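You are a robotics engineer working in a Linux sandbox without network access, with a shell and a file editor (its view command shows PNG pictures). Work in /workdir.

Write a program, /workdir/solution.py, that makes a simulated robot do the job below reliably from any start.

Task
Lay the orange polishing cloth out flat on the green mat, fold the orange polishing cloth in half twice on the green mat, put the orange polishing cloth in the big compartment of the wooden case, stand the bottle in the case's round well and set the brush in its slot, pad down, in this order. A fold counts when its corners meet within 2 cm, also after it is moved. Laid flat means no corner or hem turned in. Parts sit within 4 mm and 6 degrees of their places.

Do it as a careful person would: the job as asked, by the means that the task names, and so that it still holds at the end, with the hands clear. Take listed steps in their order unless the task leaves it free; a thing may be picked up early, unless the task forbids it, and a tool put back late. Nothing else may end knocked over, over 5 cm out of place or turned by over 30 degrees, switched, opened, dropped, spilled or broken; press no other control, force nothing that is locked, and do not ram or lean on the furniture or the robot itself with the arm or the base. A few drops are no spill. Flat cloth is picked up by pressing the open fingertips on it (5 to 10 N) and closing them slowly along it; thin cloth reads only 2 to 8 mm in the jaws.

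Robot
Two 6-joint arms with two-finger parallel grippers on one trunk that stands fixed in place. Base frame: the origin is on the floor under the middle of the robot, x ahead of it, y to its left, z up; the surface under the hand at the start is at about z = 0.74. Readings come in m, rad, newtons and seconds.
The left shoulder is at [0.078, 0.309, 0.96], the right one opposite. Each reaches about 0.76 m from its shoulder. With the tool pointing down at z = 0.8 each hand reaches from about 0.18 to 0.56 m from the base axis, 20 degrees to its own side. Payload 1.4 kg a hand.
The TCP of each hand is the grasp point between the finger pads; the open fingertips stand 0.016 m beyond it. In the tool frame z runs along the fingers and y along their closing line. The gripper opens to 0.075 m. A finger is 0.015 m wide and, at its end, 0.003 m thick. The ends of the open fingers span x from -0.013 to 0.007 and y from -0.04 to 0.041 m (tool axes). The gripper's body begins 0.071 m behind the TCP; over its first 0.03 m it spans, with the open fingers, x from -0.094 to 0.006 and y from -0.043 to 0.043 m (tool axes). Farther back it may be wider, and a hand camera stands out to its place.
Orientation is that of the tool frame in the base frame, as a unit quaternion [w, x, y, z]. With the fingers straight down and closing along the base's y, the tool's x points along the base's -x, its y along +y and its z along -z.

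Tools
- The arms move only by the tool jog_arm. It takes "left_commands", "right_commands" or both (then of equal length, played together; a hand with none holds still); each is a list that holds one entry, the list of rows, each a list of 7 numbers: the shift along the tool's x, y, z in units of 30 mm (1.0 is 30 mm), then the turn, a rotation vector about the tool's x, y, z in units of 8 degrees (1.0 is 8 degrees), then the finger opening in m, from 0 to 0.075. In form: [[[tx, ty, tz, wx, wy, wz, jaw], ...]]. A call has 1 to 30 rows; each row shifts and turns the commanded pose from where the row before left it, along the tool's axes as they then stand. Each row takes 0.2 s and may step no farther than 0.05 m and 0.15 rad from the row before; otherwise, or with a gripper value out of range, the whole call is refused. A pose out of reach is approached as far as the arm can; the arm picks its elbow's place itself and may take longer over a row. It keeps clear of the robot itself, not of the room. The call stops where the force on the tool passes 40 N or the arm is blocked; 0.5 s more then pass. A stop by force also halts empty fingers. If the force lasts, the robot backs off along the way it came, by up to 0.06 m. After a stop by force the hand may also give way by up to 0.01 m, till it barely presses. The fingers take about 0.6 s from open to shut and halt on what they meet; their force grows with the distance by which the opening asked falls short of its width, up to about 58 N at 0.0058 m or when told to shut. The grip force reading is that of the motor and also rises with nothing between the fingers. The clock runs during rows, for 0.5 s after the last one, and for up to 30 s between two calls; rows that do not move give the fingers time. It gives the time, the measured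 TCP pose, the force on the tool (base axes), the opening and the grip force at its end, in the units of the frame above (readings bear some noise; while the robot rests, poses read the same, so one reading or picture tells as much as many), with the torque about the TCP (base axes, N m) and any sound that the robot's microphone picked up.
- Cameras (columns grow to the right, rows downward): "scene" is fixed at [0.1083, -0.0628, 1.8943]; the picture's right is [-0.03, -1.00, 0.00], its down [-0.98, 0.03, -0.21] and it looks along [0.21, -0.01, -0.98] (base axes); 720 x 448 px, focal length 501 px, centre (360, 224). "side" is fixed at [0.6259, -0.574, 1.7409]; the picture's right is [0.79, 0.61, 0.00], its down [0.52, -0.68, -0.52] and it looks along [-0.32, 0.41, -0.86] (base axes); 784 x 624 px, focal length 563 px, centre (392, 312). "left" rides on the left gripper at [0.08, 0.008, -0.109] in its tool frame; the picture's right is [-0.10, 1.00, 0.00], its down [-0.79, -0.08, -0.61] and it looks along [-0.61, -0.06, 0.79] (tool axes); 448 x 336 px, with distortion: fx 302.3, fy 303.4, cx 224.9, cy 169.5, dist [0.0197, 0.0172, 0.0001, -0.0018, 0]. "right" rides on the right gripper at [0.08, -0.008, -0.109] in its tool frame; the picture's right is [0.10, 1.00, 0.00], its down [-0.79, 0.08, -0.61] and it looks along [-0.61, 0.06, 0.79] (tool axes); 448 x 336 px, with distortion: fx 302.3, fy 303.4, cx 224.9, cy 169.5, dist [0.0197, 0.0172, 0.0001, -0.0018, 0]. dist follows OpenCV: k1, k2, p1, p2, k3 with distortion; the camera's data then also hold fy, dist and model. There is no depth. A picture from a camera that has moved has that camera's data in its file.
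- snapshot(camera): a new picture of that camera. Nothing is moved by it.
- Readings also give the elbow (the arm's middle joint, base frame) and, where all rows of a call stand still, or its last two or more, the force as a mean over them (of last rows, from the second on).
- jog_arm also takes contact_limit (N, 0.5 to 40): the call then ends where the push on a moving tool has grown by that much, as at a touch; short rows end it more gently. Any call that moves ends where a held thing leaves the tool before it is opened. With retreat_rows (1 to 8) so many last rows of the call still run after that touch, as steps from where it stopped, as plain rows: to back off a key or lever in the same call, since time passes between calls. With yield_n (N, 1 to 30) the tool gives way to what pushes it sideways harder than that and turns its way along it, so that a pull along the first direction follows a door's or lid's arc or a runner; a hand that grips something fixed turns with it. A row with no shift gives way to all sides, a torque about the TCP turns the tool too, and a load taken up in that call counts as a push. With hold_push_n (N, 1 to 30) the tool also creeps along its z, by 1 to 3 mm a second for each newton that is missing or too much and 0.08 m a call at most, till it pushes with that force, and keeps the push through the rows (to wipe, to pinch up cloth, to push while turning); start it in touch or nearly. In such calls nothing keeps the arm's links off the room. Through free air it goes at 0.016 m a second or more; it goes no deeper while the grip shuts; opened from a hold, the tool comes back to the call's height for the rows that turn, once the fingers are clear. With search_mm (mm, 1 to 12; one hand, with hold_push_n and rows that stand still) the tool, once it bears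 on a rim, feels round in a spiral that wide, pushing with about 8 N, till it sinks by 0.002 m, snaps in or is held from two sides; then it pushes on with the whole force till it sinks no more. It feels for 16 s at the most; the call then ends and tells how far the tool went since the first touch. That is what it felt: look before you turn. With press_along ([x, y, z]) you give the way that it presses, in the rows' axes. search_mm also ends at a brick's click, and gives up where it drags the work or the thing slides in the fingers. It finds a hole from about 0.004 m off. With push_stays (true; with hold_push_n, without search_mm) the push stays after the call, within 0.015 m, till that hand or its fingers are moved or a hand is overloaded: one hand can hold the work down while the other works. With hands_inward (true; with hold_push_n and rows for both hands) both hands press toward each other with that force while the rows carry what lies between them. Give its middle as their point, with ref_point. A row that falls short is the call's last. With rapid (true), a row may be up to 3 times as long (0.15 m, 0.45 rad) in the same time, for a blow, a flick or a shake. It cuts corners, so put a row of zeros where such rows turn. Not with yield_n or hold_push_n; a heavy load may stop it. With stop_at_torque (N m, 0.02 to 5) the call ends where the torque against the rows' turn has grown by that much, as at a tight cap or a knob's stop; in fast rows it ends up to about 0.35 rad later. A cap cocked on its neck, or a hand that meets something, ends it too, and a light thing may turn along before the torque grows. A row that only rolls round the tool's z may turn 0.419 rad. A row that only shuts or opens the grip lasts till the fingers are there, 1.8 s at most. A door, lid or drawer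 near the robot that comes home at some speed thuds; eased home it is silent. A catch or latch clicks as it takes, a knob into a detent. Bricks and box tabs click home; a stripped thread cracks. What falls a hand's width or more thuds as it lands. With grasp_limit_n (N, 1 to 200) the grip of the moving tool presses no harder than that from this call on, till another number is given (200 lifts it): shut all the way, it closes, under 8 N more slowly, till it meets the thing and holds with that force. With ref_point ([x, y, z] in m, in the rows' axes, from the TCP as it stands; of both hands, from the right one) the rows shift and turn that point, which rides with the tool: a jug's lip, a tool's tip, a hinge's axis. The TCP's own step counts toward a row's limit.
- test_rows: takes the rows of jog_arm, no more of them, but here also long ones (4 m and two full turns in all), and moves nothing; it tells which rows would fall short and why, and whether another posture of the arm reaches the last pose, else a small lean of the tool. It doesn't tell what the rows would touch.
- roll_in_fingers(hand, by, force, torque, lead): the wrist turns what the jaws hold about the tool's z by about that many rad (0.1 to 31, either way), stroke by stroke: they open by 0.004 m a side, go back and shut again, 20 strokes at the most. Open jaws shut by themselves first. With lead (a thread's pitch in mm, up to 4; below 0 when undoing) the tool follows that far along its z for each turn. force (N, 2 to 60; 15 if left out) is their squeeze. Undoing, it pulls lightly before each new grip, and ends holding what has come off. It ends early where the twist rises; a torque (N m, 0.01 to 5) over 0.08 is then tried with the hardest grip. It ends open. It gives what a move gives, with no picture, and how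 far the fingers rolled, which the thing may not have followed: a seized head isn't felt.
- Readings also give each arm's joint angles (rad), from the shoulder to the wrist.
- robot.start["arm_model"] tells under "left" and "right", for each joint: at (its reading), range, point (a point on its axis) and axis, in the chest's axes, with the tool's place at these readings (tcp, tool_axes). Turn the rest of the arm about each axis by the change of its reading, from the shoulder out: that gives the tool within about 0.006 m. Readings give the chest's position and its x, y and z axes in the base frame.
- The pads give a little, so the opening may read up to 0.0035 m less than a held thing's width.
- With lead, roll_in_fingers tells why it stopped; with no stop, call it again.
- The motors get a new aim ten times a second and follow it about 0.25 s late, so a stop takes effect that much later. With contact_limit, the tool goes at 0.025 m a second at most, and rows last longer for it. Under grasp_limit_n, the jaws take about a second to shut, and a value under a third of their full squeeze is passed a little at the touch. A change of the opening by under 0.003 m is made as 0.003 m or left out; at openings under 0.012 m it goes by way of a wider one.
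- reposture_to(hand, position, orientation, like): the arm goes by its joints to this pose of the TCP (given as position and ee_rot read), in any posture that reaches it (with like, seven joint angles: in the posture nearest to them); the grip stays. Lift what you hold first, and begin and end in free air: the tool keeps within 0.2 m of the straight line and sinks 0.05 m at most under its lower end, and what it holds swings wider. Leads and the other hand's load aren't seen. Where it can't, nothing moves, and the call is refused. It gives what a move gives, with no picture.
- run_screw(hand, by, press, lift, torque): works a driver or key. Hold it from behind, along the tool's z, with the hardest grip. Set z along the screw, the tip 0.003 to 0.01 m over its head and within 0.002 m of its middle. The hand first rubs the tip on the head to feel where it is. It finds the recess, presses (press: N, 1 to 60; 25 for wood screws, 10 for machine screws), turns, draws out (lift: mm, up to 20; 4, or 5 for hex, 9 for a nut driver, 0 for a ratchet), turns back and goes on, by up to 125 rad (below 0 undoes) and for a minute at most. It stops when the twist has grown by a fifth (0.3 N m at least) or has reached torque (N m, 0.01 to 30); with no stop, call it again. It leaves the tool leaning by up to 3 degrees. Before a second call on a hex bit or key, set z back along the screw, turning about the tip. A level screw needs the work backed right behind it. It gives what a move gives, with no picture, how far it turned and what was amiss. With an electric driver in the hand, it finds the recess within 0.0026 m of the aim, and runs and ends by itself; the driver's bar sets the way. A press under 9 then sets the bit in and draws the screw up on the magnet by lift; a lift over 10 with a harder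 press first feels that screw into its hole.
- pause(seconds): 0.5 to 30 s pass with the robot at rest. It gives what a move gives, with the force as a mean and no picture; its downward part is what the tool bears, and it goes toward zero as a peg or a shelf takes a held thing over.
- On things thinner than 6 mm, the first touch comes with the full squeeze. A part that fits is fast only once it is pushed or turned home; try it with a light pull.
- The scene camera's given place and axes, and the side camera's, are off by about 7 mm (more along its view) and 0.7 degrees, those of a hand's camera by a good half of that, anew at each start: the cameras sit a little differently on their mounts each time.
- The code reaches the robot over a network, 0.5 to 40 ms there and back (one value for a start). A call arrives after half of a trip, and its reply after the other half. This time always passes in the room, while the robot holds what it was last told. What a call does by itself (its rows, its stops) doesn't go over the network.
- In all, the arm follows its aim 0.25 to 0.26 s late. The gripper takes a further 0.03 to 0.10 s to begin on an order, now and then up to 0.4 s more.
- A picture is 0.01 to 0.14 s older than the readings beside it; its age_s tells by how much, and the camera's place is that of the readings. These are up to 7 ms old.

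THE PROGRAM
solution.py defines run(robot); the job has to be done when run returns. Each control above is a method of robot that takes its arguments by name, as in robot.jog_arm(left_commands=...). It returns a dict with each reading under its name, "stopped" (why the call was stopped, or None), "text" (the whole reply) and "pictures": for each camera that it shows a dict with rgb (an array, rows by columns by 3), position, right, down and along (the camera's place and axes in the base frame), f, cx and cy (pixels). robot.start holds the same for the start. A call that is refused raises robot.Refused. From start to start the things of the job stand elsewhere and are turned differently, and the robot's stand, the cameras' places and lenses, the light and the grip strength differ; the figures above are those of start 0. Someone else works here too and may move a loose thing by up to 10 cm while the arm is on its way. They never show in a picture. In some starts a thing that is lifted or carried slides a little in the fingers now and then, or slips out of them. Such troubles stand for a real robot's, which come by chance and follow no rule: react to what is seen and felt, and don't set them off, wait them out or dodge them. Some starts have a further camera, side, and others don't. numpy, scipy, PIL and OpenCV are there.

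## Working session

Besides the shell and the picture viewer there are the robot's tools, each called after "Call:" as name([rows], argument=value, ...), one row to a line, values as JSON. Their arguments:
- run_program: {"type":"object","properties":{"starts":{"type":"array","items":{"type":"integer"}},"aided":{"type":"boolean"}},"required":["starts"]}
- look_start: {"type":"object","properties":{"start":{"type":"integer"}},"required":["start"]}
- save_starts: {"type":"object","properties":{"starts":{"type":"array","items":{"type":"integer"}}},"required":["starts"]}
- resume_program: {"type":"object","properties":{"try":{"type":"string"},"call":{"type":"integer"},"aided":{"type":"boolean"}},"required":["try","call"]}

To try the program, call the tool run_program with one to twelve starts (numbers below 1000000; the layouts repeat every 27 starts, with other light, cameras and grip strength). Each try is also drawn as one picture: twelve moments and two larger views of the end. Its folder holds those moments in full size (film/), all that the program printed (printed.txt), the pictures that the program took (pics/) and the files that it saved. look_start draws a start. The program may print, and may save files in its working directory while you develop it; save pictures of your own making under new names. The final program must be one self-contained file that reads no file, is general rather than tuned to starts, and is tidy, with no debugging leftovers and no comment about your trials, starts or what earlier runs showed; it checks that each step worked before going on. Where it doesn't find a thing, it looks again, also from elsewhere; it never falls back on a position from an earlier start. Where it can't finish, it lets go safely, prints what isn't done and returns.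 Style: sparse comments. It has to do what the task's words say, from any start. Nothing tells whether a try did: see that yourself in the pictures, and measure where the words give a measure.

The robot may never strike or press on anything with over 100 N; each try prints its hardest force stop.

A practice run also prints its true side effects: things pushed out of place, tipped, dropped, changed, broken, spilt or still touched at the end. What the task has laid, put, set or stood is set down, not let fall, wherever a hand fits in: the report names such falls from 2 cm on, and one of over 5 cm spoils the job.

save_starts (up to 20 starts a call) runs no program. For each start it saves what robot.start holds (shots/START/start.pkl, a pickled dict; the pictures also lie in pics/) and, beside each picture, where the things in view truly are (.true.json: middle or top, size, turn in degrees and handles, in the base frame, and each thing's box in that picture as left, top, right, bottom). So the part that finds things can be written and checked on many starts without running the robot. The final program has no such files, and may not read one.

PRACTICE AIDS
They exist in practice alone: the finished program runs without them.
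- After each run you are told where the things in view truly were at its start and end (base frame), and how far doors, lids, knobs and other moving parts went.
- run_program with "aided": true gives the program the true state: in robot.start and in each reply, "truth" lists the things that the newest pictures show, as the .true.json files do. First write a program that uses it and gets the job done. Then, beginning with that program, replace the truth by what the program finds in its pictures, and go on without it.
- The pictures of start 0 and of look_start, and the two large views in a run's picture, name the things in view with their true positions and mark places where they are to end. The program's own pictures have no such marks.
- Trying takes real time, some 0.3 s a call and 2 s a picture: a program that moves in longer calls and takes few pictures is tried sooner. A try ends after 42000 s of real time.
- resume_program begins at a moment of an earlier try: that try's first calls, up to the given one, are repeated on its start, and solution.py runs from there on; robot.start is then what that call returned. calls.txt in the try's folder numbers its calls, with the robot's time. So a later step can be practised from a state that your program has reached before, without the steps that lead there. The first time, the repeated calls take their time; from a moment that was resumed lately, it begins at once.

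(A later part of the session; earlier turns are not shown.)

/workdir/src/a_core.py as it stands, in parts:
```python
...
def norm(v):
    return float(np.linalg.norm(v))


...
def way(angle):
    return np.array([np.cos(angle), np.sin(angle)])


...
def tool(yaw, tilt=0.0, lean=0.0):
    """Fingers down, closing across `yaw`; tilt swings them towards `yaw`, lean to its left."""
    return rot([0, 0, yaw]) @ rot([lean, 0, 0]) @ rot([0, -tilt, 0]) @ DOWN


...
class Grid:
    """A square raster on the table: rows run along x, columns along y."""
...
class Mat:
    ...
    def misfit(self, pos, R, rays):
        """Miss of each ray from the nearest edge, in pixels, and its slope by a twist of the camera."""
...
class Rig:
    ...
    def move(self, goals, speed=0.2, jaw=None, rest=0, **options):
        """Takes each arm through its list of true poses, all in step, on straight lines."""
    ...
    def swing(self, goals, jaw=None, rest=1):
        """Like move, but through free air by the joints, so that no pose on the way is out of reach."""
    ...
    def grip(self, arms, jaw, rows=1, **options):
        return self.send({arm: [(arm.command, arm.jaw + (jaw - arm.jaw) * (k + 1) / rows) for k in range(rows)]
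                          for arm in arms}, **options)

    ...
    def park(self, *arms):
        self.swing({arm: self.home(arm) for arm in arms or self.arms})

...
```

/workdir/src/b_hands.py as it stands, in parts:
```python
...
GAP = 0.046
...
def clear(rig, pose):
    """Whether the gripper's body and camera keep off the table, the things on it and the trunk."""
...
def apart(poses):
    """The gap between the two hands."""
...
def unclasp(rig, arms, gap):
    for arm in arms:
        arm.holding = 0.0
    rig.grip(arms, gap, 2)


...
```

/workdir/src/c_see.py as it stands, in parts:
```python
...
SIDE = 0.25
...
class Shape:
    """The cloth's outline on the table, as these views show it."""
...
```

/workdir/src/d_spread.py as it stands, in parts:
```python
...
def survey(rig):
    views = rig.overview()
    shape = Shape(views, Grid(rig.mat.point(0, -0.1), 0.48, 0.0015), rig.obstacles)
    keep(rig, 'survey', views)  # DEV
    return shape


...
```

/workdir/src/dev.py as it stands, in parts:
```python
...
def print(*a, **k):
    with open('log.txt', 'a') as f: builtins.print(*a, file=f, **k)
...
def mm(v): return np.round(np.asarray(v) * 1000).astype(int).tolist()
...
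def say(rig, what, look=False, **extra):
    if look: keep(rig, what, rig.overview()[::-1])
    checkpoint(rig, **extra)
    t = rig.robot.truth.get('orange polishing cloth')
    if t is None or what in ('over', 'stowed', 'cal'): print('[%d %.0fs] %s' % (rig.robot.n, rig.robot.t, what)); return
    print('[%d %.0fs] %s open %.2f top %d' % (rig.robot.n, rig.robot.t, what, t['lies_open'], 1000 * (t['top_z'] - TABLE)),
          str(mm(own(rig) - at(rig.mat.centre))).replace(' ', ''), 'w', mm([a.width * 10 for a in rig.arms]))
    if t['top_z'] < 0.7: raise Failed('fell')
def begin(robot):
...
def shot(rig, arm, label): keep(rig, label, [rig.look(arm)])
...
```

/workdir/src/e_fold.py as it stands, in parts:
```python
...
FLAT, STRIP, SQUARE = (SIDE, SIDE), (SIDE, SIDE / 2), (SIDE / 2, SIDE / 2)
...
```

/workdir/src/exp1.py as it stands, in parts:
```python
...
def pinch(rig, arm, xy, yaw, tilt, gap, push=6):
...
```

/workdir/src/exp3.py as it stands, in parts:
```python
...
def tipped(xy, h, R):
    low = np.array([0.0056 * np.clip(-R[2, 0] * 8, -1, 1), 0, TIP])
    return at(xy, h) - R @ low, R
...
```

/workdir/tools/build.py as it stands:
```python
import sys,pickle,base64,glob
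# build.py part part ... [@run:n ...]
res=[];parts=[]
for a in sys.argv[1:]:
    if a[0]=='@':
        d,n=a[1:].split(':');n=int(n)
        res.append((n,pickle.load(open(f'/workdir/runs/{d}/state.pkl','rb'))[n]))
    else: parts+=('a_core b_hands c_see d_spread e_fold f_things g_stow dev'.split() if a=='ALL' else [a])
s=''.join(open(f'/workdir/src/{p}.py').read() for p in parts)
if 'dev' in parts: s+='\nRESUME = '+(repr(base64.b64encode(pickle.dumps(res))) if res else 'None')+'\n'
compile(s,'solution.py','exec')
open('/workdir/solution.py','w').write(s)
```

View /workdir/view/t.png

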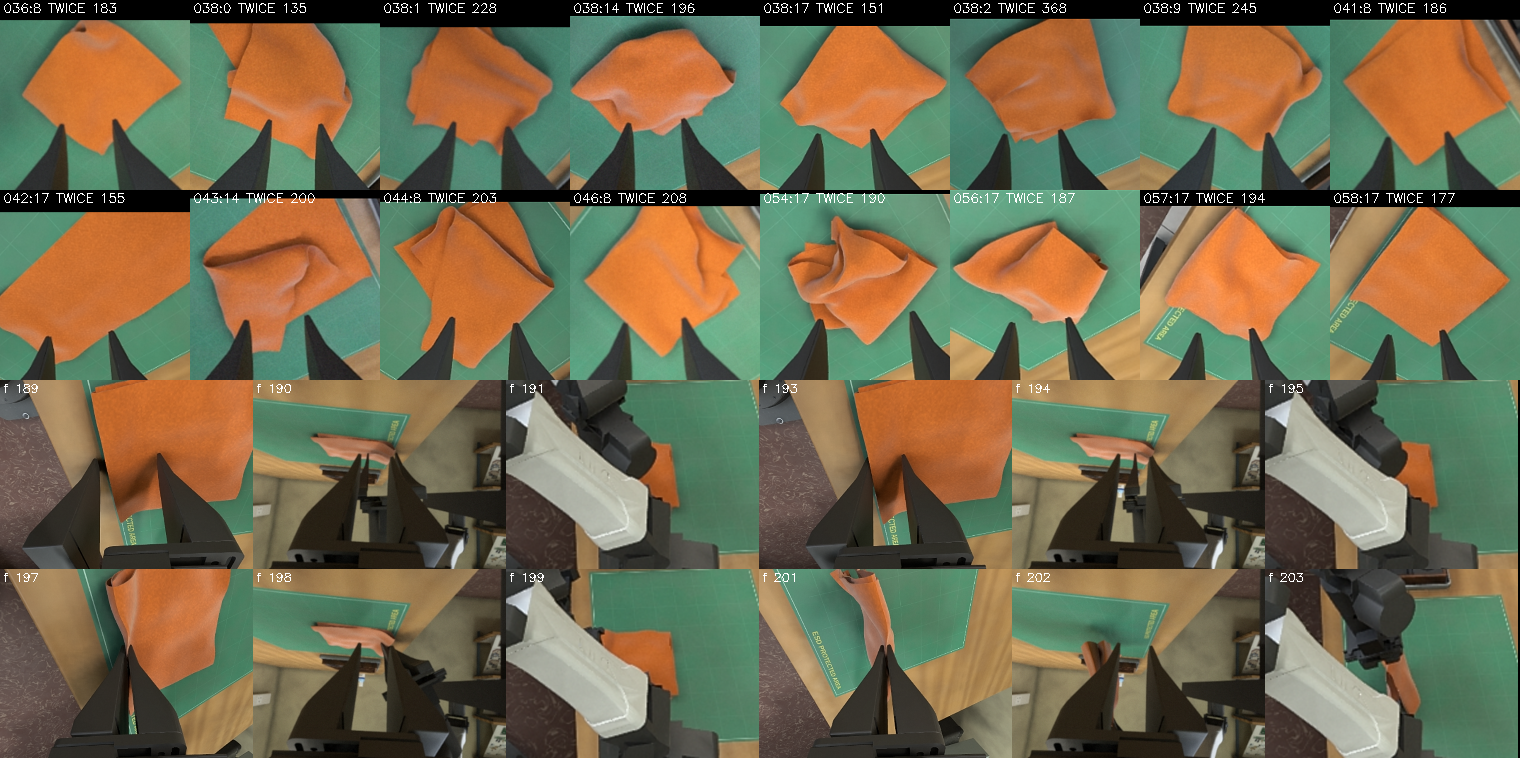

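```bash
cd /workdir && for e in 26 30 31; do echo "== $e"; grep -v "^def shot" src/exp$e.py | sed '/^def closeups/,+4d' | cut -c1-200; done; for d in 039_start8 040_start8 047_start8 048_start8; do echo "## $d"; grep -v "^   tool\|unmoved" runs/$d/log.txt | cut -c1-140 | tail -14; done
```

```text
== 26
    rig.park(); say(rig, what)
def blade(xy, height, ahead, lean, gap, side):
    R = tool(ahead - side * np.pi / 2, 0, side * lean)
    toe = np.array([-0.003, -side * (gap / 2 + 0.003), TIP])
    return (at(xy, height) - R @ toe, R), toe
def scoop(rig, arm, xy, ahead, side, depth, lean=0.9, gap=0.03, push=1.5):
    d = way(ahead)
    pose = lambda s, h: blade(xy + s * d, h, ahead, lean, gap, side)[0]
    toe = blade(xy, 0, ahead, lean, gap, side)[1]
    print('  margin %.2f' % min(arm.margin(pose(-0.015, 0)), arm.margin(pose(depth, 0))), clear(rig, pose(0, 0)))
    rig.swing({arm: pose(-0.015, 0.05)}, jaw=gap)
    rig.move({arm: pose(-0.012, 0.005)}, speed=0.1)
    rig.send({arm: [(arm.pressing(pose(s, 0), push, toe), gap) for s in np.r_[-0.012, np.arange(-0.012, depth, 0.005), depth]]})
    p, R = arm.pose
    print('   toe', mm((p + R @ toe - at(xy)) @ np.r_[d, 0]), mm((p + R @ toe)[2] - TABLE), 'F', arm.force)
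    keep(rig, 'scoop', [rig.look(arm)])
    rig.grip([arm], 0, 3)
    print('   w', mm(arm.width * 10), 'tip', mm(tip(arm) - [*xy, 0]))
    keep(rig, 'scoop', [rig.look(arm)])
def main(robot):
    rig = begin(robot)
    global LIMIT
    LIMIT = 3000
    arm = rig.right
    shape = survey(rig)
    centre, yaw, _ = shape.misfit(STRIP)
    d = way(yaw + np.pi / 2)
    say(rig, 'START')
    scoop(rig, arm, centre - 0.125 * d, heading(d), 1, 0.022)
    say(rig, 'gripped', True)
    R0 = arm.aim[1]
    end = centre + 0.105 * d
    R1 = reach(rig, arm, end, 0.012, yaw)[1]
    path = [(-0.085, 0.035, 0.1), (-0.05, 0.065, 0.4), (0, 0.085, 0.8), (0.055, 0.06, 1), (0.09, 0.03, 1), (0.105, 0.014, 1)]
    poses = [tipped(centre + s * d, h, blend((0, R0), (0, R1), t)[1]) for s, h, t in path]
    rig.move({arm: poses[:3]}, speed=0.15); say(rig, 'mid', True)
    rig.move({arm: poses[3:]}, speed=0.12); say(rig, 'down', True)
    print('   tip', mm(tip(arm) - [*rig.mat.centre, 0]))
    rig.grip([arm], 0.025, 3); say(rig, 'open')
    rig.move({arm: [tipped(end + s * d, h, R1) for s, h in ((0.04, 0.012), (0.05, 0.06))]}, speed=0.1)
    closeups(rig, 'TWICE')
== 30
def both(rig, arm): shot(rig, arm, 'o'); keep(rig, 'o', [rig.look('side')])
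def outside(rig, arm, key, s, push, label):
    rig.park()
    shape = survey(rig); c, _ = shape.box(); _, yaw, _ = shape.misfit(SQUARE)
    xy, inward = c[key], way(yaw + heading(key) + np.pi)
    gap = min(OPEN, 2 * s + 0.03)
    R = pinch_tool(rig, arm, xy + s * inward, heading(inward), 0.1)
    hover(rig, {arm: (xy, R)}, gap)
    xy = closer(rig, arm, xy, inward)[0]
    spot = xy + s * inward
    print(label, 'miss', mm(own(rig)[:, :2] - xy), 'tilt %.2f' % np.arccos(-R[2, 2]))
    rig.move({arm: [tipped(spot, h, R) for h in (0.03, 0.008)]}, speed=0.12, jaw=gap)
    rig.send({arm: [(arm.pressing(tipped(spot, 0, R), f), gap) for f in np.linspace(0, push, 4)]}); shot(rig, arm, 'o')
    rig.grip([arm], 0, 7); shot(rig, arm, 'o')
    arm.body = wrap(heading(inward) - facing(R))
    return spot, inward, R
def main(robot):
    rig = begin(robot)
    global LIMIT
    LIMIT = 3000
    arm = rig.left
    for key in ((-1, -1), (1, 1)):
        spot, inward, R = outside(rig, arm, key, 0.02, 5, str(key))
        yaw = facing(R)
        goal = rig.mat.point(-0.02, 0.05)
        carry(rig, {arm: [[*spot, 0.03, yaw], [*(spot + 0.04 * inward), 0.11, yaw], [*(spot + 0.08 * inward), 0.19, yaw]]}, speed=0.12, least=0.1, rest=3)
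        both(rig, arm); say(rig, 'hang')
        carry(rig, {arm: [[*(goal + 0.075 * inward), 0.19, yaw], [*(goal + 0.02 * inward), 0.12, yaw]]}, speed=0.12, least=0.1)
        both(rig, arm); say(rig, 'half')
        carry(rig, {arm: [[*(goal - 0.04 * inward), 0.05, yaw], [*(goal - 0.07 * inward), 0.008, yaw]]}, speed=0.12, least=0.1)
        both(rig, arm); say(rig, 'down')
        let_go(rig, [arm], 0.05); both(rig, arm); say(rig, 'free')
== 31
def all3(rig, label):
    for cam in (rig.left, rig.right, 'side' if 'side' in rig.fixed else 'scene'): shot(rig, cam, label)
def nip(rig, arm, xy, inward, depth, least, push=5):
    gap = min(OPEN, 2 * depth + 0.03)
    R = pinch_tool(rig, arm, xy + depth * inward, heading(inward), 0.2, least)
    if R is None: raise Failed('no tool')
    hover(rig, {arm: (xy, R)}, gap)
    xy = closer(rig, arm, xy, inward)[0]
    spot = xy + depth * inward
    print('  nip', arm.side, 'miss', mm(np.sort(np.linalg.norm(own(rig)[:, :2] - xy, axis=1))[:2]), 'yaw %.2f tilt %.2f' % (facing(R), np.arccos(-R[2, 2])))
    ok = pinch(rig, {arm: (spot, R)}, gap, push, 0, 7)
    print('    w', mm(arm.width * 10), 'apart', mm(apart({a: a.aim for a in rig.arms})))
    return xy, spot, facing(R), np.arccos(-R[2, 2])
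def flip(rig, holds, ahead, tail, hook, low):
    # holds: arm -> (corner, spot, yaw, tilt); tail(): arm -> goal corner
    d = way(ahead)
    goals = tail()
    def go(path, **k):
        side = {arm: (h[1] - h[0]) - ((h[1] - h[0]) @ d) * d for arm, h in holds.items()}
        carry(rig, {arm: [[*(goals[arm] + side[arm] + s * d), h, holds[arm][2]] for s, h in path] for arm in holds}, least=0.35, **k)
        print('    apart', mm(apart({a: a.aim for a in rig.arms})), [a.force.round(0).tolist() for a in rig.arms])
    go([(-0.205, 0.06), (-0.15, 0.095)], speed=0.12); all3(rig, 'f'); say(rig, 'up')
    goals = tail()
    go([(-0.10, 0.09), (-0.055, 0.055), (-hook - 0.005, 0.03), (-hook, low)], speed=0.1, rest=1); all3(rig, 'f'); say(rig, 'down')
    rig.grip(rig.arms, 0.035, 3)
    for a in rig.arms: a.holding = 0
    say(rig, 'open')
    go([(-hook - 0.005, 0.07)], speed=0.1); all3(rig, 'f'); say(rig, 'free')
    rig.park()
def nearest(rig, xy):
    P = own(rig); P = P[P[:, 2] < TABLE + 0.012][:, :2]; dist = np.linalg.norm(P - xy, axis=1)
    return P[dist < dist.min() + 0.03].mean(0)
def drag(rig, holds, shift):
    carry(rig, {arm: [[*h[1], 0.04, h[2]], [*(h[1] + shift), 0.08, h[2]]] for arm, h in holds.items()}, speed=0.12, least=0.35)
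def main(robot):
    rig = begin(robot)
    global LIMIT
    LIMIT = 3000
    L, R = rig.arms
    rig.park(); shape = survey(rig); c, _ = shape.box(); centre, yaw, _ = shape.misfit((SIDE, SIDE))
    holds = {a: nip(rig, a, c[-1, a.sign], way(yaw - a.sign * np.pi / 4), 0.016, 0.2) for a in rig.arms}
    x0 = np.clip(0.47, rig.mat.centre[0] - 0.01, rig.mat.centre[0] + 0.1)
    shift = np.array([x0 - c[1, 1][0], 0])
    drag(rig, holds, shift + [0.025, 0])
    flip(rig, holds, yaw, lambda: {a: nearest(rig, c[1, a.sign] + shift) for a in rig.arms}, 0.028, 0.014)
    shape = survey(rig); say(rig, 'ONCE'); c, _ = shape.box(); centre, yaw, _ = shape.misfit(STRIP)
    holds = {R: nip(rig, R, c[1, 1], way(yaw - 3 * np.pi / 4), 0.022, 0.1), L: nip(rig, L, c[-1, 1], way(yaw - np.pi / 4), 0.010, 0.45)}
    all3(rig, 'f'); say(rig, 'held2')
    shift = np.array([0, max(0.025, rig.mat.centre[1] + 0.03 - c[1, -1][1])])
    drag(rig, holds, shift - [0, 0.025])
    def tail():
        g = nearest(rig, c[1, -1] + shift)
        return {R: g, L: g + c[-1, -1] - c[1, -1]}
    flip(rig, holds, yaw - np.pi / 2, tail, 0.03, 0.02)
    say(rig, 'TWICE')
    keep(rig, 'f', [inspect(rig, L, at(rig.robot.truth['orange polishing cloth']['centre']), 0.16)]); rig.park(); say(rig, 'TWICE')
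## 039_start8
   ask 16.0 w 16.1 grip 0.8 Fz 10.3 [15, 17, 6, 7]
   ask 11.0 w 10.9 grip 1.0 Fz 10.7 [14, 18, 6, 7]
   ask 7.0 w 7.1 grip 0.1 Fz 10.5 [11, 18, 7, 9]
   ask 3.5 w 3.7 grip 0.6 Fz 11.0 [15, 18, 7, 9]
   ask 0.0 w 0.0 grip 45.4 Fz 12.4 [17, 20, 7, 9]
   ! 233 left hand out of reach, approached as far as the arm can: row 1 (row 1: the arm can't take that pose from this posture; short by 0.
[234 368s] after open 0.49 top 22 [[18,86,1],[21,58,3],[55,-127,1],[35,-162,2]] w [744, 304]
10 0.03
   ask 16.0 w 14.9 grip 0.0 Fz 20.6 [-71, -82, -30, -33]
   ask 11.0 w 10.5 grip 0.0 Fz 19.8 [-71, -82, -30, -33]
   ask 7.0 w 7.1 grip 0.0 Fz 20.3 [-72, -81, -30, -33]
   ask 3.5 w 3.7 grip 0.0 Fz 19.9 [-75, -83, -30, -33]
   ask 0.0 w 1.5 grip 58.8 Fz 19.7 [-75, -83, -30, -33]
[247 389s] after open 0.43 top 29 [[11,3,16],[17,-23,3],[62,-160,1],[46,-198,3]] w [344, 304]
## 040_start8
[192 316s] after open 0.48 top 16 [[37,161,1],[37,157,3],[14,-89,2],[9,-88,1]] w [0, 298]
  margin 0.4365548368476545 0.44330883524374254 True
   s 5 toe -19 -3 F [ -1.7 -12.5  13.4] [[0, 0], [0, 0], [0, 0], [0, 0]]
   s 18 toe -13 -3 F [ -2.1 -14.9  14.8] [[0, 0], [0, 0], [0, 0], [0, 0]]
   s 30 toe -3 -3 F [ -0.7 -14.5  15.1] [[0, 0], [0, 0], [0, 0], [0, 0]]
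   ! stopped 202 stopped in row 3 (right hand): the force on the tool passed its limit at 40 N (the readings are from after the stop); the c
   w 0
[205 327s] after open 0.49 top 17 [[37,161,1],[37,157,3],[17,-92,11],[12,-88,1]] w [0, 298]
  margin 0.5358181288720041 0.5500289061859029 True
   s 5 toe -13 -1 F [ -1.1 -11.6  11.3] [[0, 0], [0, 0], [0, 0], [0, 0]]
   s 18 toe -1 -2 F [ -2.2 -13.6  14.4] [[0, 0], [0, 0], [0, 0], [0, 0]]
   s 30 toe 11 -1 F [ -0.3 -10.2  11.1] [[0, 0], [0, 0], [0, 0], [0, 0]]
   w 25
[218 348s] after open 0.49 top 17 [[38,161,1],[38,156,3],[11,-92,9],[7,-89,1]] w [0, 301]
## 047_start8
[178 287s] LIFT a open 0.46 top 59 [[39,153,1],[39,148,3],[24,-88,48],[23,-87,43]] w [295, 19]
[181 290s] back open 0.48 top 9 [[39,153,1],[39,148,4],[35,-104,7],[40,-100,1]] w [295, 698]
b miss [[1, -1], [1, -6], [-3, -258], [2, -254]] tilt 0.00
[196 304s] LIFT b open 0.48 top 58 [[30,145,45],[27,142,50],[41,-92,7],[46,-90,1]] w [15, 698]
[199 307s] back open 0.51 top 14 [[38,157,1],[36,155,7],[41,-93,7],[45,-90,1]] w [698, 698]
c miss [[119, 256], [117, 254], [122, 6], [126, 9]] tilt 0.00
[214 326s] LIFT c open 0.41 top 73 [[17,147,1],[17,142,4],[1,-83,4],[-4,-83,1]] w [698, 31]
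[217 329s] back open 0.46 top 34 [[17,147,1],[17,142,4],[24,-105,4],[9,-99,1]] w [698, 701]
d miss [[-7, 251], [-7, 246], [0, -1], [-15, 5]] tilt 0.00
[232 342s] LIFT d open 0.45 top 59 [[19,146,1],[20,139,4],[19,-100,50],[4,-97,6]] w [698, 15]
[235 346s] back open 0.47 top 26 [[19,146,1],[20,139,5],[36,-101,3],[5,-99,1]] w [698, 595]
e miss [[-3, 3], [-2, -4], [14, -244], [-17, -242]] tilt 0.25
[250 360s] LIFT e open 0.42 top 57 [[17,138,43],[11,130,46],[38,-95,5],[14,-90,1]] w [698, 19]
[253 364s] back open 0.45 top 22 [[32,145,8],[19,145,6],[38,-94,6],[14,-89,1]] w [698, 598]
## 048_start8
(-1, -1) miss [[124, 116], [121, 115], [136, 131], [139, 122]] tilt 0.00
[200 316s] hang open 0.15 top 220 [[29,138,83],[34,158,90],[68,186,103],[82,178,123]] w [34, 245]
[203 318s] half open 0.15 top 146 [[44,87,9],[47,108,16],[80,139,30],[93,126,48]] w [34, 245]
[206 320s] down open 0.21 top 40 [[33,87,1],[12,92,1],[38,126,1],[48,102,1]] w [34, 245]
[210 322s] free open 0.25 top 32 [[33,89,1],[12,92,1],[40,127,2],[48,106,1]] w [499, 245]
(1, 1) miss [[-2, -39], [-23, -36], [5, -1], [13, -22]] tilt 0.00
[223 349s] hang open 0.16 top 209 [[9,63,1],[5,76,14],[-30,75,202],[-35,70,203]] w [28, 245]
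[226 351s] half open 0.18 top 146 [[-21,-5,1],[-34,0,2],[-25,45,137],[-30,40,137]] w [28, 245]
[229 353s] down open 0.29 top 47 [[-12,1,1],[-26,6,2],[42,107,26],[37,101,26]] w [28, 245]
[233 355s] free open 0.31 top 45 [[-12,1,1],[-26,6,2],[43,112,14],[50,102,12]] w [502, 245]
```

```bash
cd /workdir && for d in 036_start8 038_start0 038_start1 038_start14 038_start17 038_start2 038_start9; do echo $d; grep -A7 "ONCE" runs/$d/log.txt | grep "^\[" | cut -d' ' -f3- | cut -c1-120; done; cat src/exp35.py src/exp36.py | cut -c1-170; cut -c1-140 runs/055_start17/log.txt
```

```text
036_start8
ONCE open 0.51 top 12 [[37,162,1],[38,157,3],[31,-96,1],[35,-94,1]] w [295, 304]
pinched2 open 0.42 top 36 [[33,149,1],[41,120,1],[32,-58,2],[36,-61,1]] w [25, 304]
hang2 open 0.12 top 148 [[40,-20,1],[38,-38,24],[42,-48,28],[39,-48,19]] w [25, 304]
down2 open 0.21 top 39 [[29,12,1],[27,1,5],[36,-2,15],[35,-4,16]] w [25, 304]
038_start0
ONCE open 0.51 top 16 [[40,160,1],[35,-93,1],[37,-90,11],[20,156,6]] w [296, 296]
pinched2 open 0.44 top 33 [[37,143,1],[35,-74,1],[37,-69,12],[20,135,8]] w [296, 99]
hang2 open 0.20 top 146 [[-24,62,1],[-10,-90,1],[22,-65,19],[18,-42,34]] w [296, 99]
down2 open 0.29 top 35 [[-19,78,1],[-53,-76,1],[35,-18,6],[16,5,1]] w [296, 99]
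TWICE open 0.31 top 34 [[-17,78,1],[-52,-76,1],[38,-19,7],[17,4,1]] w [296, 296]
038_start1
ONCE open 0.49 top 26 [[31,171,1],[24,156,2],[21,-94,9],[35,-79,12]] w [296, 296]
pinched2 open 0.40 top 44 [[18,152,1],[14,131,2],[24,-75,9],[30,-73,10]] w [296, 16]
hang2 open 0.12 top 151 [[-1,-21,1],[9,-48,33],[27,-79,25],[8,-30,1]] w [296, 16]
down2 open 0.25 top 32 [[6,-16,1],[18,-3,2],[29,-23,23],[5,-28,0]] w [296, 16]
TWICE open 0.25 top 33 [[6,-16,1],[19,-3,2],[29,-24,22],[5,-28,0]] w [296, 304]
038_start14
ONCE open 0.49 top 13 [[38,160,13],[40,-88,1],[39,-93,1],[40,163,1]] w [296, 296]
pinched2 open 0.42 top 42 [[36,146,14],[39,-66,2],[41,-72,1],[34,153,1]] w [19, 296]
hang2 open 0.18 top 153 [[56,-48,40],[39,-63,34],[4,-57,1],[36,38,1]] w [19, 296]
down2 open 0.25 top 42 [[7,-10,2],[17,-17,1],[-14,-55,1],[34,44,1]] w [19, 296]
TWICE open 0.27 top 38 [[8,-12,1],[28,-17,1],[-14,-55,1],[35,42,1]] w [303, 296]
038_start17
ONCE open 0.52 top 13 [[45,158,13],[41,161,1],[41,-94,1],[40,-91,5]] w [297, 297]
pinched2 open 0.44 top 54 [[53,139,11],[51,140,1],[46,-67,1],[43,-64,4]] w [18, 297]
hang2 open 0.13 top 170 [[64,-17,61],[64,-41,54],[67,-69,55],[46,-66,50]] w [18, 297]
down2 open 0.25 top 42 [[58,17,1],[42,-12,1],[49,-13,1],[31,-16,3]] w [18, 297]
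TWICE open 0.27 top 31 [[58,17,1],[42,-12,1],[49,-13,1],[32,-18,3]] w [294, 297]
038_start2
ONCE open 0.49 top 19 [[31,-124,6],[38,-118,1],[30,134,19],[37,129,2]] w [298, 295]
pinched2 open 0.41 top 37 [[15,-107,6],[0,-98,4],[28,120,18],[32,118,3]] w [24, 295]
hang2 open 0.09 top 147 [[27,-82,21],[12,-77,31],[37,-31,23],[37,-47,19]] w [24, 295]
down2 open 0.24 top 40 [[8,-28,10],[-12,-22,10],[32,-10,1],[18,-23,1]] w [24, 295]
TWICE open 0.27 top 30 [[7,-28,10],[-10,-22,8],[32,-10,1],[18,-23,1]] w [305, 295]
038_start9
ONCE open 0.49 top 32 [[38,-85,14],[27,164,2],[39,164,1],[35,-90,1]] w [304, 299]
pinched2 open 0.42 top 33 [[29,-75,11],[23,143,2],[33,144,1],[27,-81,1]] w [304, 20]
hang2 open 0.10 top 152 [[41,-86,40],[17,-48,27],[25,-63,24],[27,-70,21]] w [304, 20]
down2 open 0.24 top 37 [[50,-11,9],[18,7,1],[35,-13,1],[38,-14,1]] w [304, 20]
TWICE open 0.26 top 28 [[49,-12,10],[18,7,1],[35,-13,1],[38,-15,1]] w [304, 304]
def main(robot):
    global LIMIT
    LIMIT = 3000
    rig = begin(robot)
    L, R_ = rig.left, rig.right
    centre, yaw, xy = (rig.extra[k] for k in ('centre', 'yaw', 'xy'))
    left, ahead = way(yaw + np.pi / 2), way(yaw)
    RL, RR = tool(yaw - np.pi / 2, 0.62), tool(yaw + np.pi / 2, 0.62)
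    spot = xy + 0.09 * left
    for d in (0.055, 0.07, 0.09):
        print(d, 'apart', mm(apart({R_: R_.aim, L: tipped(xy + d * left, 0.032, RL)})), L.margin(tipped(xy + d * left, 0.032, RL)))
    rig.move({L: [tipped(spot + 0.035 * left, 0.05, RL), tipped(spot, 0.03, RL)]}, speed=0.1, jaw=0.06, rest=1)
    all3(rig, 'f')
    rig.grip([L], 0, 6)
    L.holding = 0.0007
    all3(rig, 'f'); say(rig, 'both')
    span = norm(tip(L) - tip(R_))
    print('span', mm(span))
    def go(path, **o):
        rig.move({L: [tipped(c + span / 2 * left, h, RL) for c, h in path], R_: [tipped(c - span / 2 * left, h, RR) for c, h in path]}, **o)
    mid = xy + 0.045 * left
    go([(mid, 0.08), (mid, 0.135)], speed=0.1, rest=2)
    all3(rig, 'f'); say(rig, 'hang')
    crease = mid - 0.13 * ahead
    arc = (0.165, 0.135), (0.15, 0.105), (0.11, 0.09), (0.06, 0.06), (0.025, 0.03), (0, 0.012)
    go([(crease + s * ahead, h) for s, h in arc], speed=0.1, rest=1)
    all3(rig, 'f'); say(rig, 'down')
    for arm in rig.arms: arm.holding = 0.0
    rig.grip(rig.arms, 0.024, 2)
    say(rig, 'open')
    go([(crease - s * ahead, h) for s, h in ((0.035, 0.014), (0.045, 0.07))], speed=0.08)
    all3(rig, 'f')
    rig.move({L: tipped(crease + 0.1 * left, 0.12, RL), R_: tipped(crease - 0.1 * left, 0.12, RR)})
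    closeups(rig, 'TWICE')
def main(robot):
    global LIMIT
    LIMIT = 3000
    rig = begin(robot)
    L, R_ = rig.left, rig.right
    mid = (tip(L) + tip(R_))[:2] / 2
    yaw = 0.0
    left, ahead = way(yaw + np.pi / 2), way(yaw)
    span = 0.092
    def go(path, **o):
        ok = rig.move({a: [tipped(c + a.sign * span / 2 * left, h, rot([0, -lean, 0]) @ tool(yaw - a.sign * np.pi / 2, 0.62)) for c, h, lean in path] for a in rig.arms}, 
        print('   ok', ok, mm(apart({a: a.aim for a in rig.arms})))
    crease = mid - 0.125 * ahead
    arc = (0.15, 0.13, 0.3), (0.145, 0.1, 0.3), (0.10, 0.085, 0.3), (0.055, 0.055, 0.3)
    go([(crease + s * ahead, h, l) for s, h, l in arc], speed=0.1, rest=1)
    all3(rig, 'f'); say(rig, 'half')
    arc = (0.022, 0.03, 0.3), (0, 0.012, 0.3)
    go([(crease + s * ahead, h, l) for s, h, l in arc], speed=0.1, rest=1)
    all3(rig, 'f'); say(rig, 'down')
    for arm in rig.arms: arm.holding = 0.0
    rig.grip(rig.arms, 0.024, 2)
    all3(rig, 'f'); say(rig, 'open')
    go([(crease - s * ahead, h, 0.3) for s, h in ((0.035, 0.016), (0.045, 0.07))], speed=0.08)
    all3(rig, 'f')
    span = 0.2
    go([(crease, 0.12, 0)])
    closeups(rig, 'TWICE')
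mat [ 0.529 -0.052] centre [-6, -28] -0.01730089488743356 4
margins 0.3153323167007798 0.08405129240155702
True
[148 244s] pinched open 0.47 top 23 [[-127,20,13],[-126,18,1],[120,16,1],[115,13,6]] w [196, 21]
[156 250s] h 0.040 open 0.42 top 54 [[-116,18,12],[-115,15,1],[108,15,1],[103,12,5]] w [596, 21]
[160 251s] h 0.065 open 0.34 top 79 [[-97,15,10],[-96,12,1],[84,16,1],[80,12,4]] w [596, 21]
[164 252s] h 0.090 open 0.26 top 102 [[-63,15,6],[-61,12,1],[62,14,1],[58,11,3]] w [596, 21]
```

```bash
cd /workdir && cat > src/exp42.py <<'E'
def main(robot):
    global LIMIT
    LIMIT = 3000
    rig = begin(robot)
    rig.park()
    shape = survey(rig)
    left, right, mat = rig.left, rig.right, rig.mat
    centre, yaw, _ = shape.misfit(STRIP)
    ahead, across = way(yaw), way(yaw + np.pi / 2)
    crease = centre - across * (SIDE / 4 - 0.008)
    spot = crease + 0.098 * across
    def look(s): shot(rig, left, 'f'); shot(rig, 'side', 'f'); say(rig, s); print('    apart', mm(apart({a: a.aim for a in rig.arms})))
    most = lambda xy, h, top: next((t for t in np.arange(top, 0.3, -0.02) if clear(rig, tipped(xy, h, tool(yaw - np.pi / 2, t)))), 0.3)
    t = most(spot, 0, 0.6); print('tilt', t)
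    RL, RR = tool(yaw - np.pi / 2, t), tool(yaw + np.pi / 2, 0.6)
    rig.swing({right: tipped(crease - 0.02 * across, 0.06, RR), left: tipped(spot + 0.02 * across, 0.06, RL)}, jaw=GAP)
    pinch(rig, {right: (crease, RR), left: (spot, RL)}, GAP, 7.0, rows=8)
    look('pinched')
    rig.move({right: tipped(crease, 0.04, RR), left: tipped(spot, 0.04, RL)}, speed=0.08, rest=1)
    look('lifted')
    d = 0.025 * across
    rig.move({right: tipped(crease - d, 0.04, RR), left: tipped(spot - d, 0.04, RL)}, speed=0.08, rest=1)
    look('dragged')
    unclasp(rig, [left], 0.045)
    look('open')
    RL = tool(yaw - np.pi / 2, most(spot - d, 0.02, 0.7))
    rig.move({left: tipped(spot - d, 0.02, RL)}, speed=0.08, rest=1)
    look('low')
    rig.grip([left], 0, 5)
    look('both')
E
python3 tools/build.py ALL exp42 @061_start0:120
```

```text
(no output)
```

Call:
resume_program(try="061_start0", call=120, aided=true)

```text
start 0: the program ran to its end; ended at 223 s after 25 calls; force stops 0; side effects: care cloth is still touched; picture: runs/064_start0/film.png
truly, at the start (base frame, m): orange polishing cloth middle [0.447, -0.444, 0.756], its own corners [[0.411, -0.342, 0.741], [0.452, -0.416, 0.741], [0.53, -0.51, 0.741], [0.487, -0.414, 0.741]], 26% lying open; green mat top [0.475, -0.155, 0.74], turned -90.0 degrees; big compartment of the wooden case top [0.435, 0.198, 0.75], turned -90.0 degrees; cleaner bottle middle [0.5, 0.435, 0.789], turned -43.0 degrees; record brush middle [0.399, 0.332, 0.76], turned -81.0 degrees; cleaning job tray middle [0.435, 0.21, 0.747], turned -90.0 degrees; wooden case middle [0.435, 0.168, 0.758], turned -90.0 degrees
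truly, at the end (base frame, m): orange polishing cloth middle [0.469, -0.114, 0.753], its own corners [[0.373, -0.06, 0.741], [0.547, -0.046, 0.741], [0.501, -0.038, 0.751], [0.398, -0.064, 0.746]], 36% lying open; green mat top [0.475, -0.155, 0.74], turned -90.0 degrees; cleaner bottle middle [0.5, 0.435, 0.789], turned -43.0 degrees; record brush middle [0.399, 0.332, 0.76], turned -81.0 degrees; wooden case middle [0.435, 0.168, 0.758], turned -90.0 degrees; cleaning job tray middle [0.435, 0.21, 0.747], turned -90.0 degrees
truly, parts that move: channel one fader slides from 0 (shut) to 70 (open) mm: 0 at the start, 0 to 0 on the way, 0 at the end
```

```bash
cd /workdir && d=$(ls -d runs/* | tail -1); cut -c1-170 $d/log.txt; CROP=0 python3 tools/raw.py $d f 4 380
```

```text
tilt 0.43999999999999984
   offs [[[3,-1,10],[0,0,9]],[[1,-2,2],[1,1,0]],[[-1,-1,1],[2,2,0]]] [[3, 7], [-3, 105]]
[130 210s] pinched open 0.45 top 28 [[-127,105,1],[120,116,1],[81,134,11],[-105,104,6]] w [19, 19]
    apart 16
[133 212s] lifted open 0.42 top 54 [[-120,104,1],[112,116,1],[73,138,9],[-98,101,6]] w [19, 19]
    apart 16
[136 213s] dragged open 0.39 top 58 [[-99,100,1],[98,106,1],[56,121,9],[-77,94,6]] w [19, 19]
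    apart 16
[139 214s] open open 0.39 top 57 [[-99,100,1],[98,105,1],[55,120,11],[-77,94,6]] w [448, 19]
    apart 16
[142 215s] low open 0.39 top 54 [[-99,100,1],[97,104,1],[53,119,11],[-77,94,6]] w [448, 19]
    apart 35
[145 223s] both open 0.36 top 57 [[-102,95,1],[72,109,1],[26,117,11],[-77,91,6]] w [38, 19]
    apart 35
```

View /workdir/view/t.png

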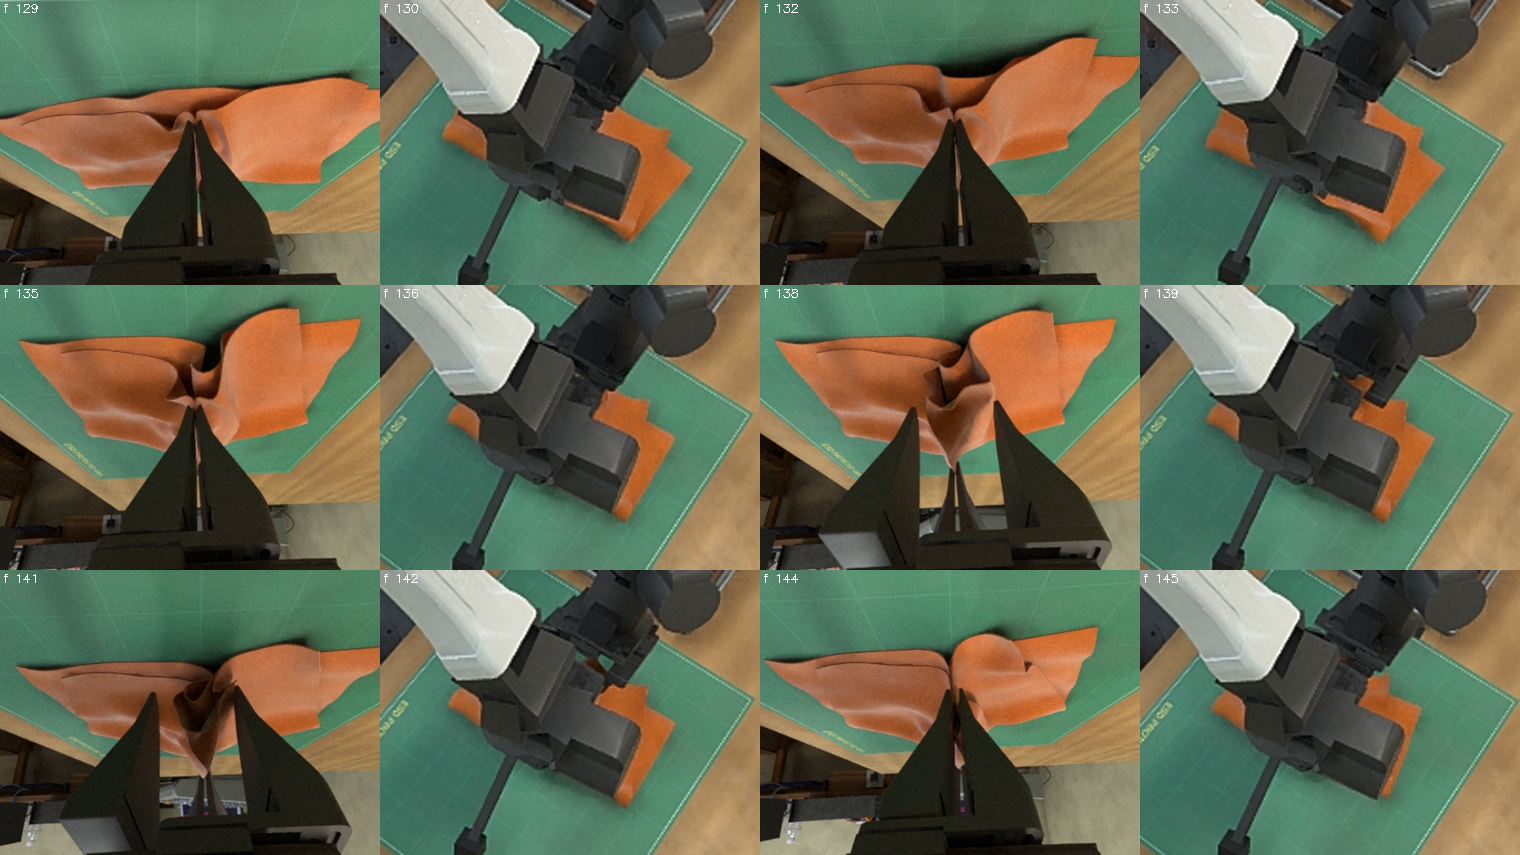

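```bash
cd /workdir && cat > src/exp43.py <<'E'
INSET = 0.004
def main(robot):
    global LIMIT
    LIMIT = 3000
    rig = begin(robot)
    rig.park()
    shape = survey(rig)
    left, right, mat = rig.left, rig.right, rig.mat
    centre, yaw, _ = shape.misfit(STRIP)
    ahead, across = way(yaw), way(yaw + np.pi / 2)
    crease = centre - across * (SIDE / 4 - 0.008)
    spot = centre + SIDE / 4 * across
    def look(s): shot(rig, left, 'f'); shot(rig, 'side', 'f'); say(rig, s); print('    apart', mm(apart({a: a.aim for a in rig.arms})))
    most = lambda xy, h, top: next((t for t in np.arange(top, 0.3, -0.02) if clear(rig, tipped(xy, h, tool(yaw - np.pi / 2, t)))), 0.3)
    t = most(spot, 0, 0.6); print('tilt', t)
    RL, RR = tool(yaw - np.pi / 2, t), tool(yaw + np.pi / 2, 0.6)
    rig.swing({right: tipped(crease + 0.005 * across, 0.04, RR), left: tipped(spot - 0.005 * across, 0.04, RL)}, jaw=GAP)
    look('hover')
    def edge(arm, xy, h):
        close = Shape([rig.look(arm)], Grid(xy, 0.06, 0.0005), height=h)
        d = close.ring[close.sure] - xy
        return xy + across * np.median((d @ across)[np.abs(d @ ahead) < 0.03])
    e, c = edge(left, spot, 0.001), edge(right, crease, 0.004)
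    print('   edge', mm((e - spot) @ across), 'crease', mm((c - crease) @ across), 'width', mm(norm(e - c)))
    spot, crease = e - INSET * across, c + 0.007 * across
    pinch(rig, {right: (crease, RR), left: (spot, RL)}, GAP, 7.0, rows=8)
    look('pinched')
    for h in (0.04, 0.08, 0.13):
        rig.move({right: tipped(crease, h, RR), left: tipped(spot, h, RL)}, speed=0.08, rest=1)
        look('lifted')
E
python3 tools/build.py ALL exp43 @061_start0:120
```

```text
(no output)
```

Call:
resume_program(try="061_start0", call=120, aided=true)

```text
start 0: the program ran to its end; ended at 203 s after 8 calls; force stops 0; side effects: none; picture: runs/065_start0/film.png
truly, at the start (base frame, m): orange polishing cloth middle [0.447, -0.444, 0.756], its own corners [[0.411, -0.342, 0.741], [0.452, -0.416, 0.741], [0.53, -0.51, 0.741], [0.487, -0.414, 0.741]], 26% lying open; green mat top [0.475, -0.155, 0.74], turned -90.0 degrees; big compartment of the wooden case top [0.435, 0.198, 0.75], turned -90.0 degrees; cleaner bottle middle [0.5, 0.435, 0.789], turned -43.0 degrees; record brush middle [0.399, 0.332, 0.76], turned -81.0 degrees; cleaning job tray middle [0.435, 0.21, 0.747], turned -90.0 degrees; wooden case middle [0.435, 0.168, 0.758], turned -90.0 degrees
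truly, at the end (base frame, m): orange polishing cloth middle [0.474, -0.096, 0.742], its own corners [[0.345, -0.042, 0.741], [0.6, -0.025, 0.741], [0.586, -0.025, 0.752], [0.342, -0.068, 0.745]], 51% lying open; green mat top [0.475, -0.155, 0.74], turned -90.0 degrees; cleaner bottle middle [0.5, 0.435, 0.789], turned -43.0 degrees; record brush middle [0.399, 0.332, 0.76], turned -81.0 degrees; wooden case middle [0.435, 0.168, 0.758], turned -90.0 degrees; cleaning job tray middle [0.435, 0.21, 0.747], turned -90.0 degrees
truly, parts that move: channel one fader slides from 0 (shut) to 70 (open) mm: 0 at the start, 0 to 0 on the way, 0 at the end
  return _methods._mean(a, axis=axis, dtype=dtype,
  ret = ret.dtype.type(ret / rcount)
solution.py:1835: RuntimeWarning: invalid value encountered in cast
  def mm(v): return np.round(np.asarray(v) * 1000).astype(int).tolist()
```

```bash
cd /workdir && d=$(ls -d runs/* | tail -1); cut -c1-170 $d/log.txt; CROP=0 python3 tools/raw.py $d f 4 380
```

```text
tilt 0.43999999999999984
[126 203s] hover open 0.51 top 16 [[-130,113,1],[125,130,1],[111,130,12],[-133,87,5]] w [460, 460]
    apart 25
   edge 4 crease -9223372036854775808 width -9223372036854775808
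EXC ValueError: cannot convert float NaN to integer [('main', 1920)]
```

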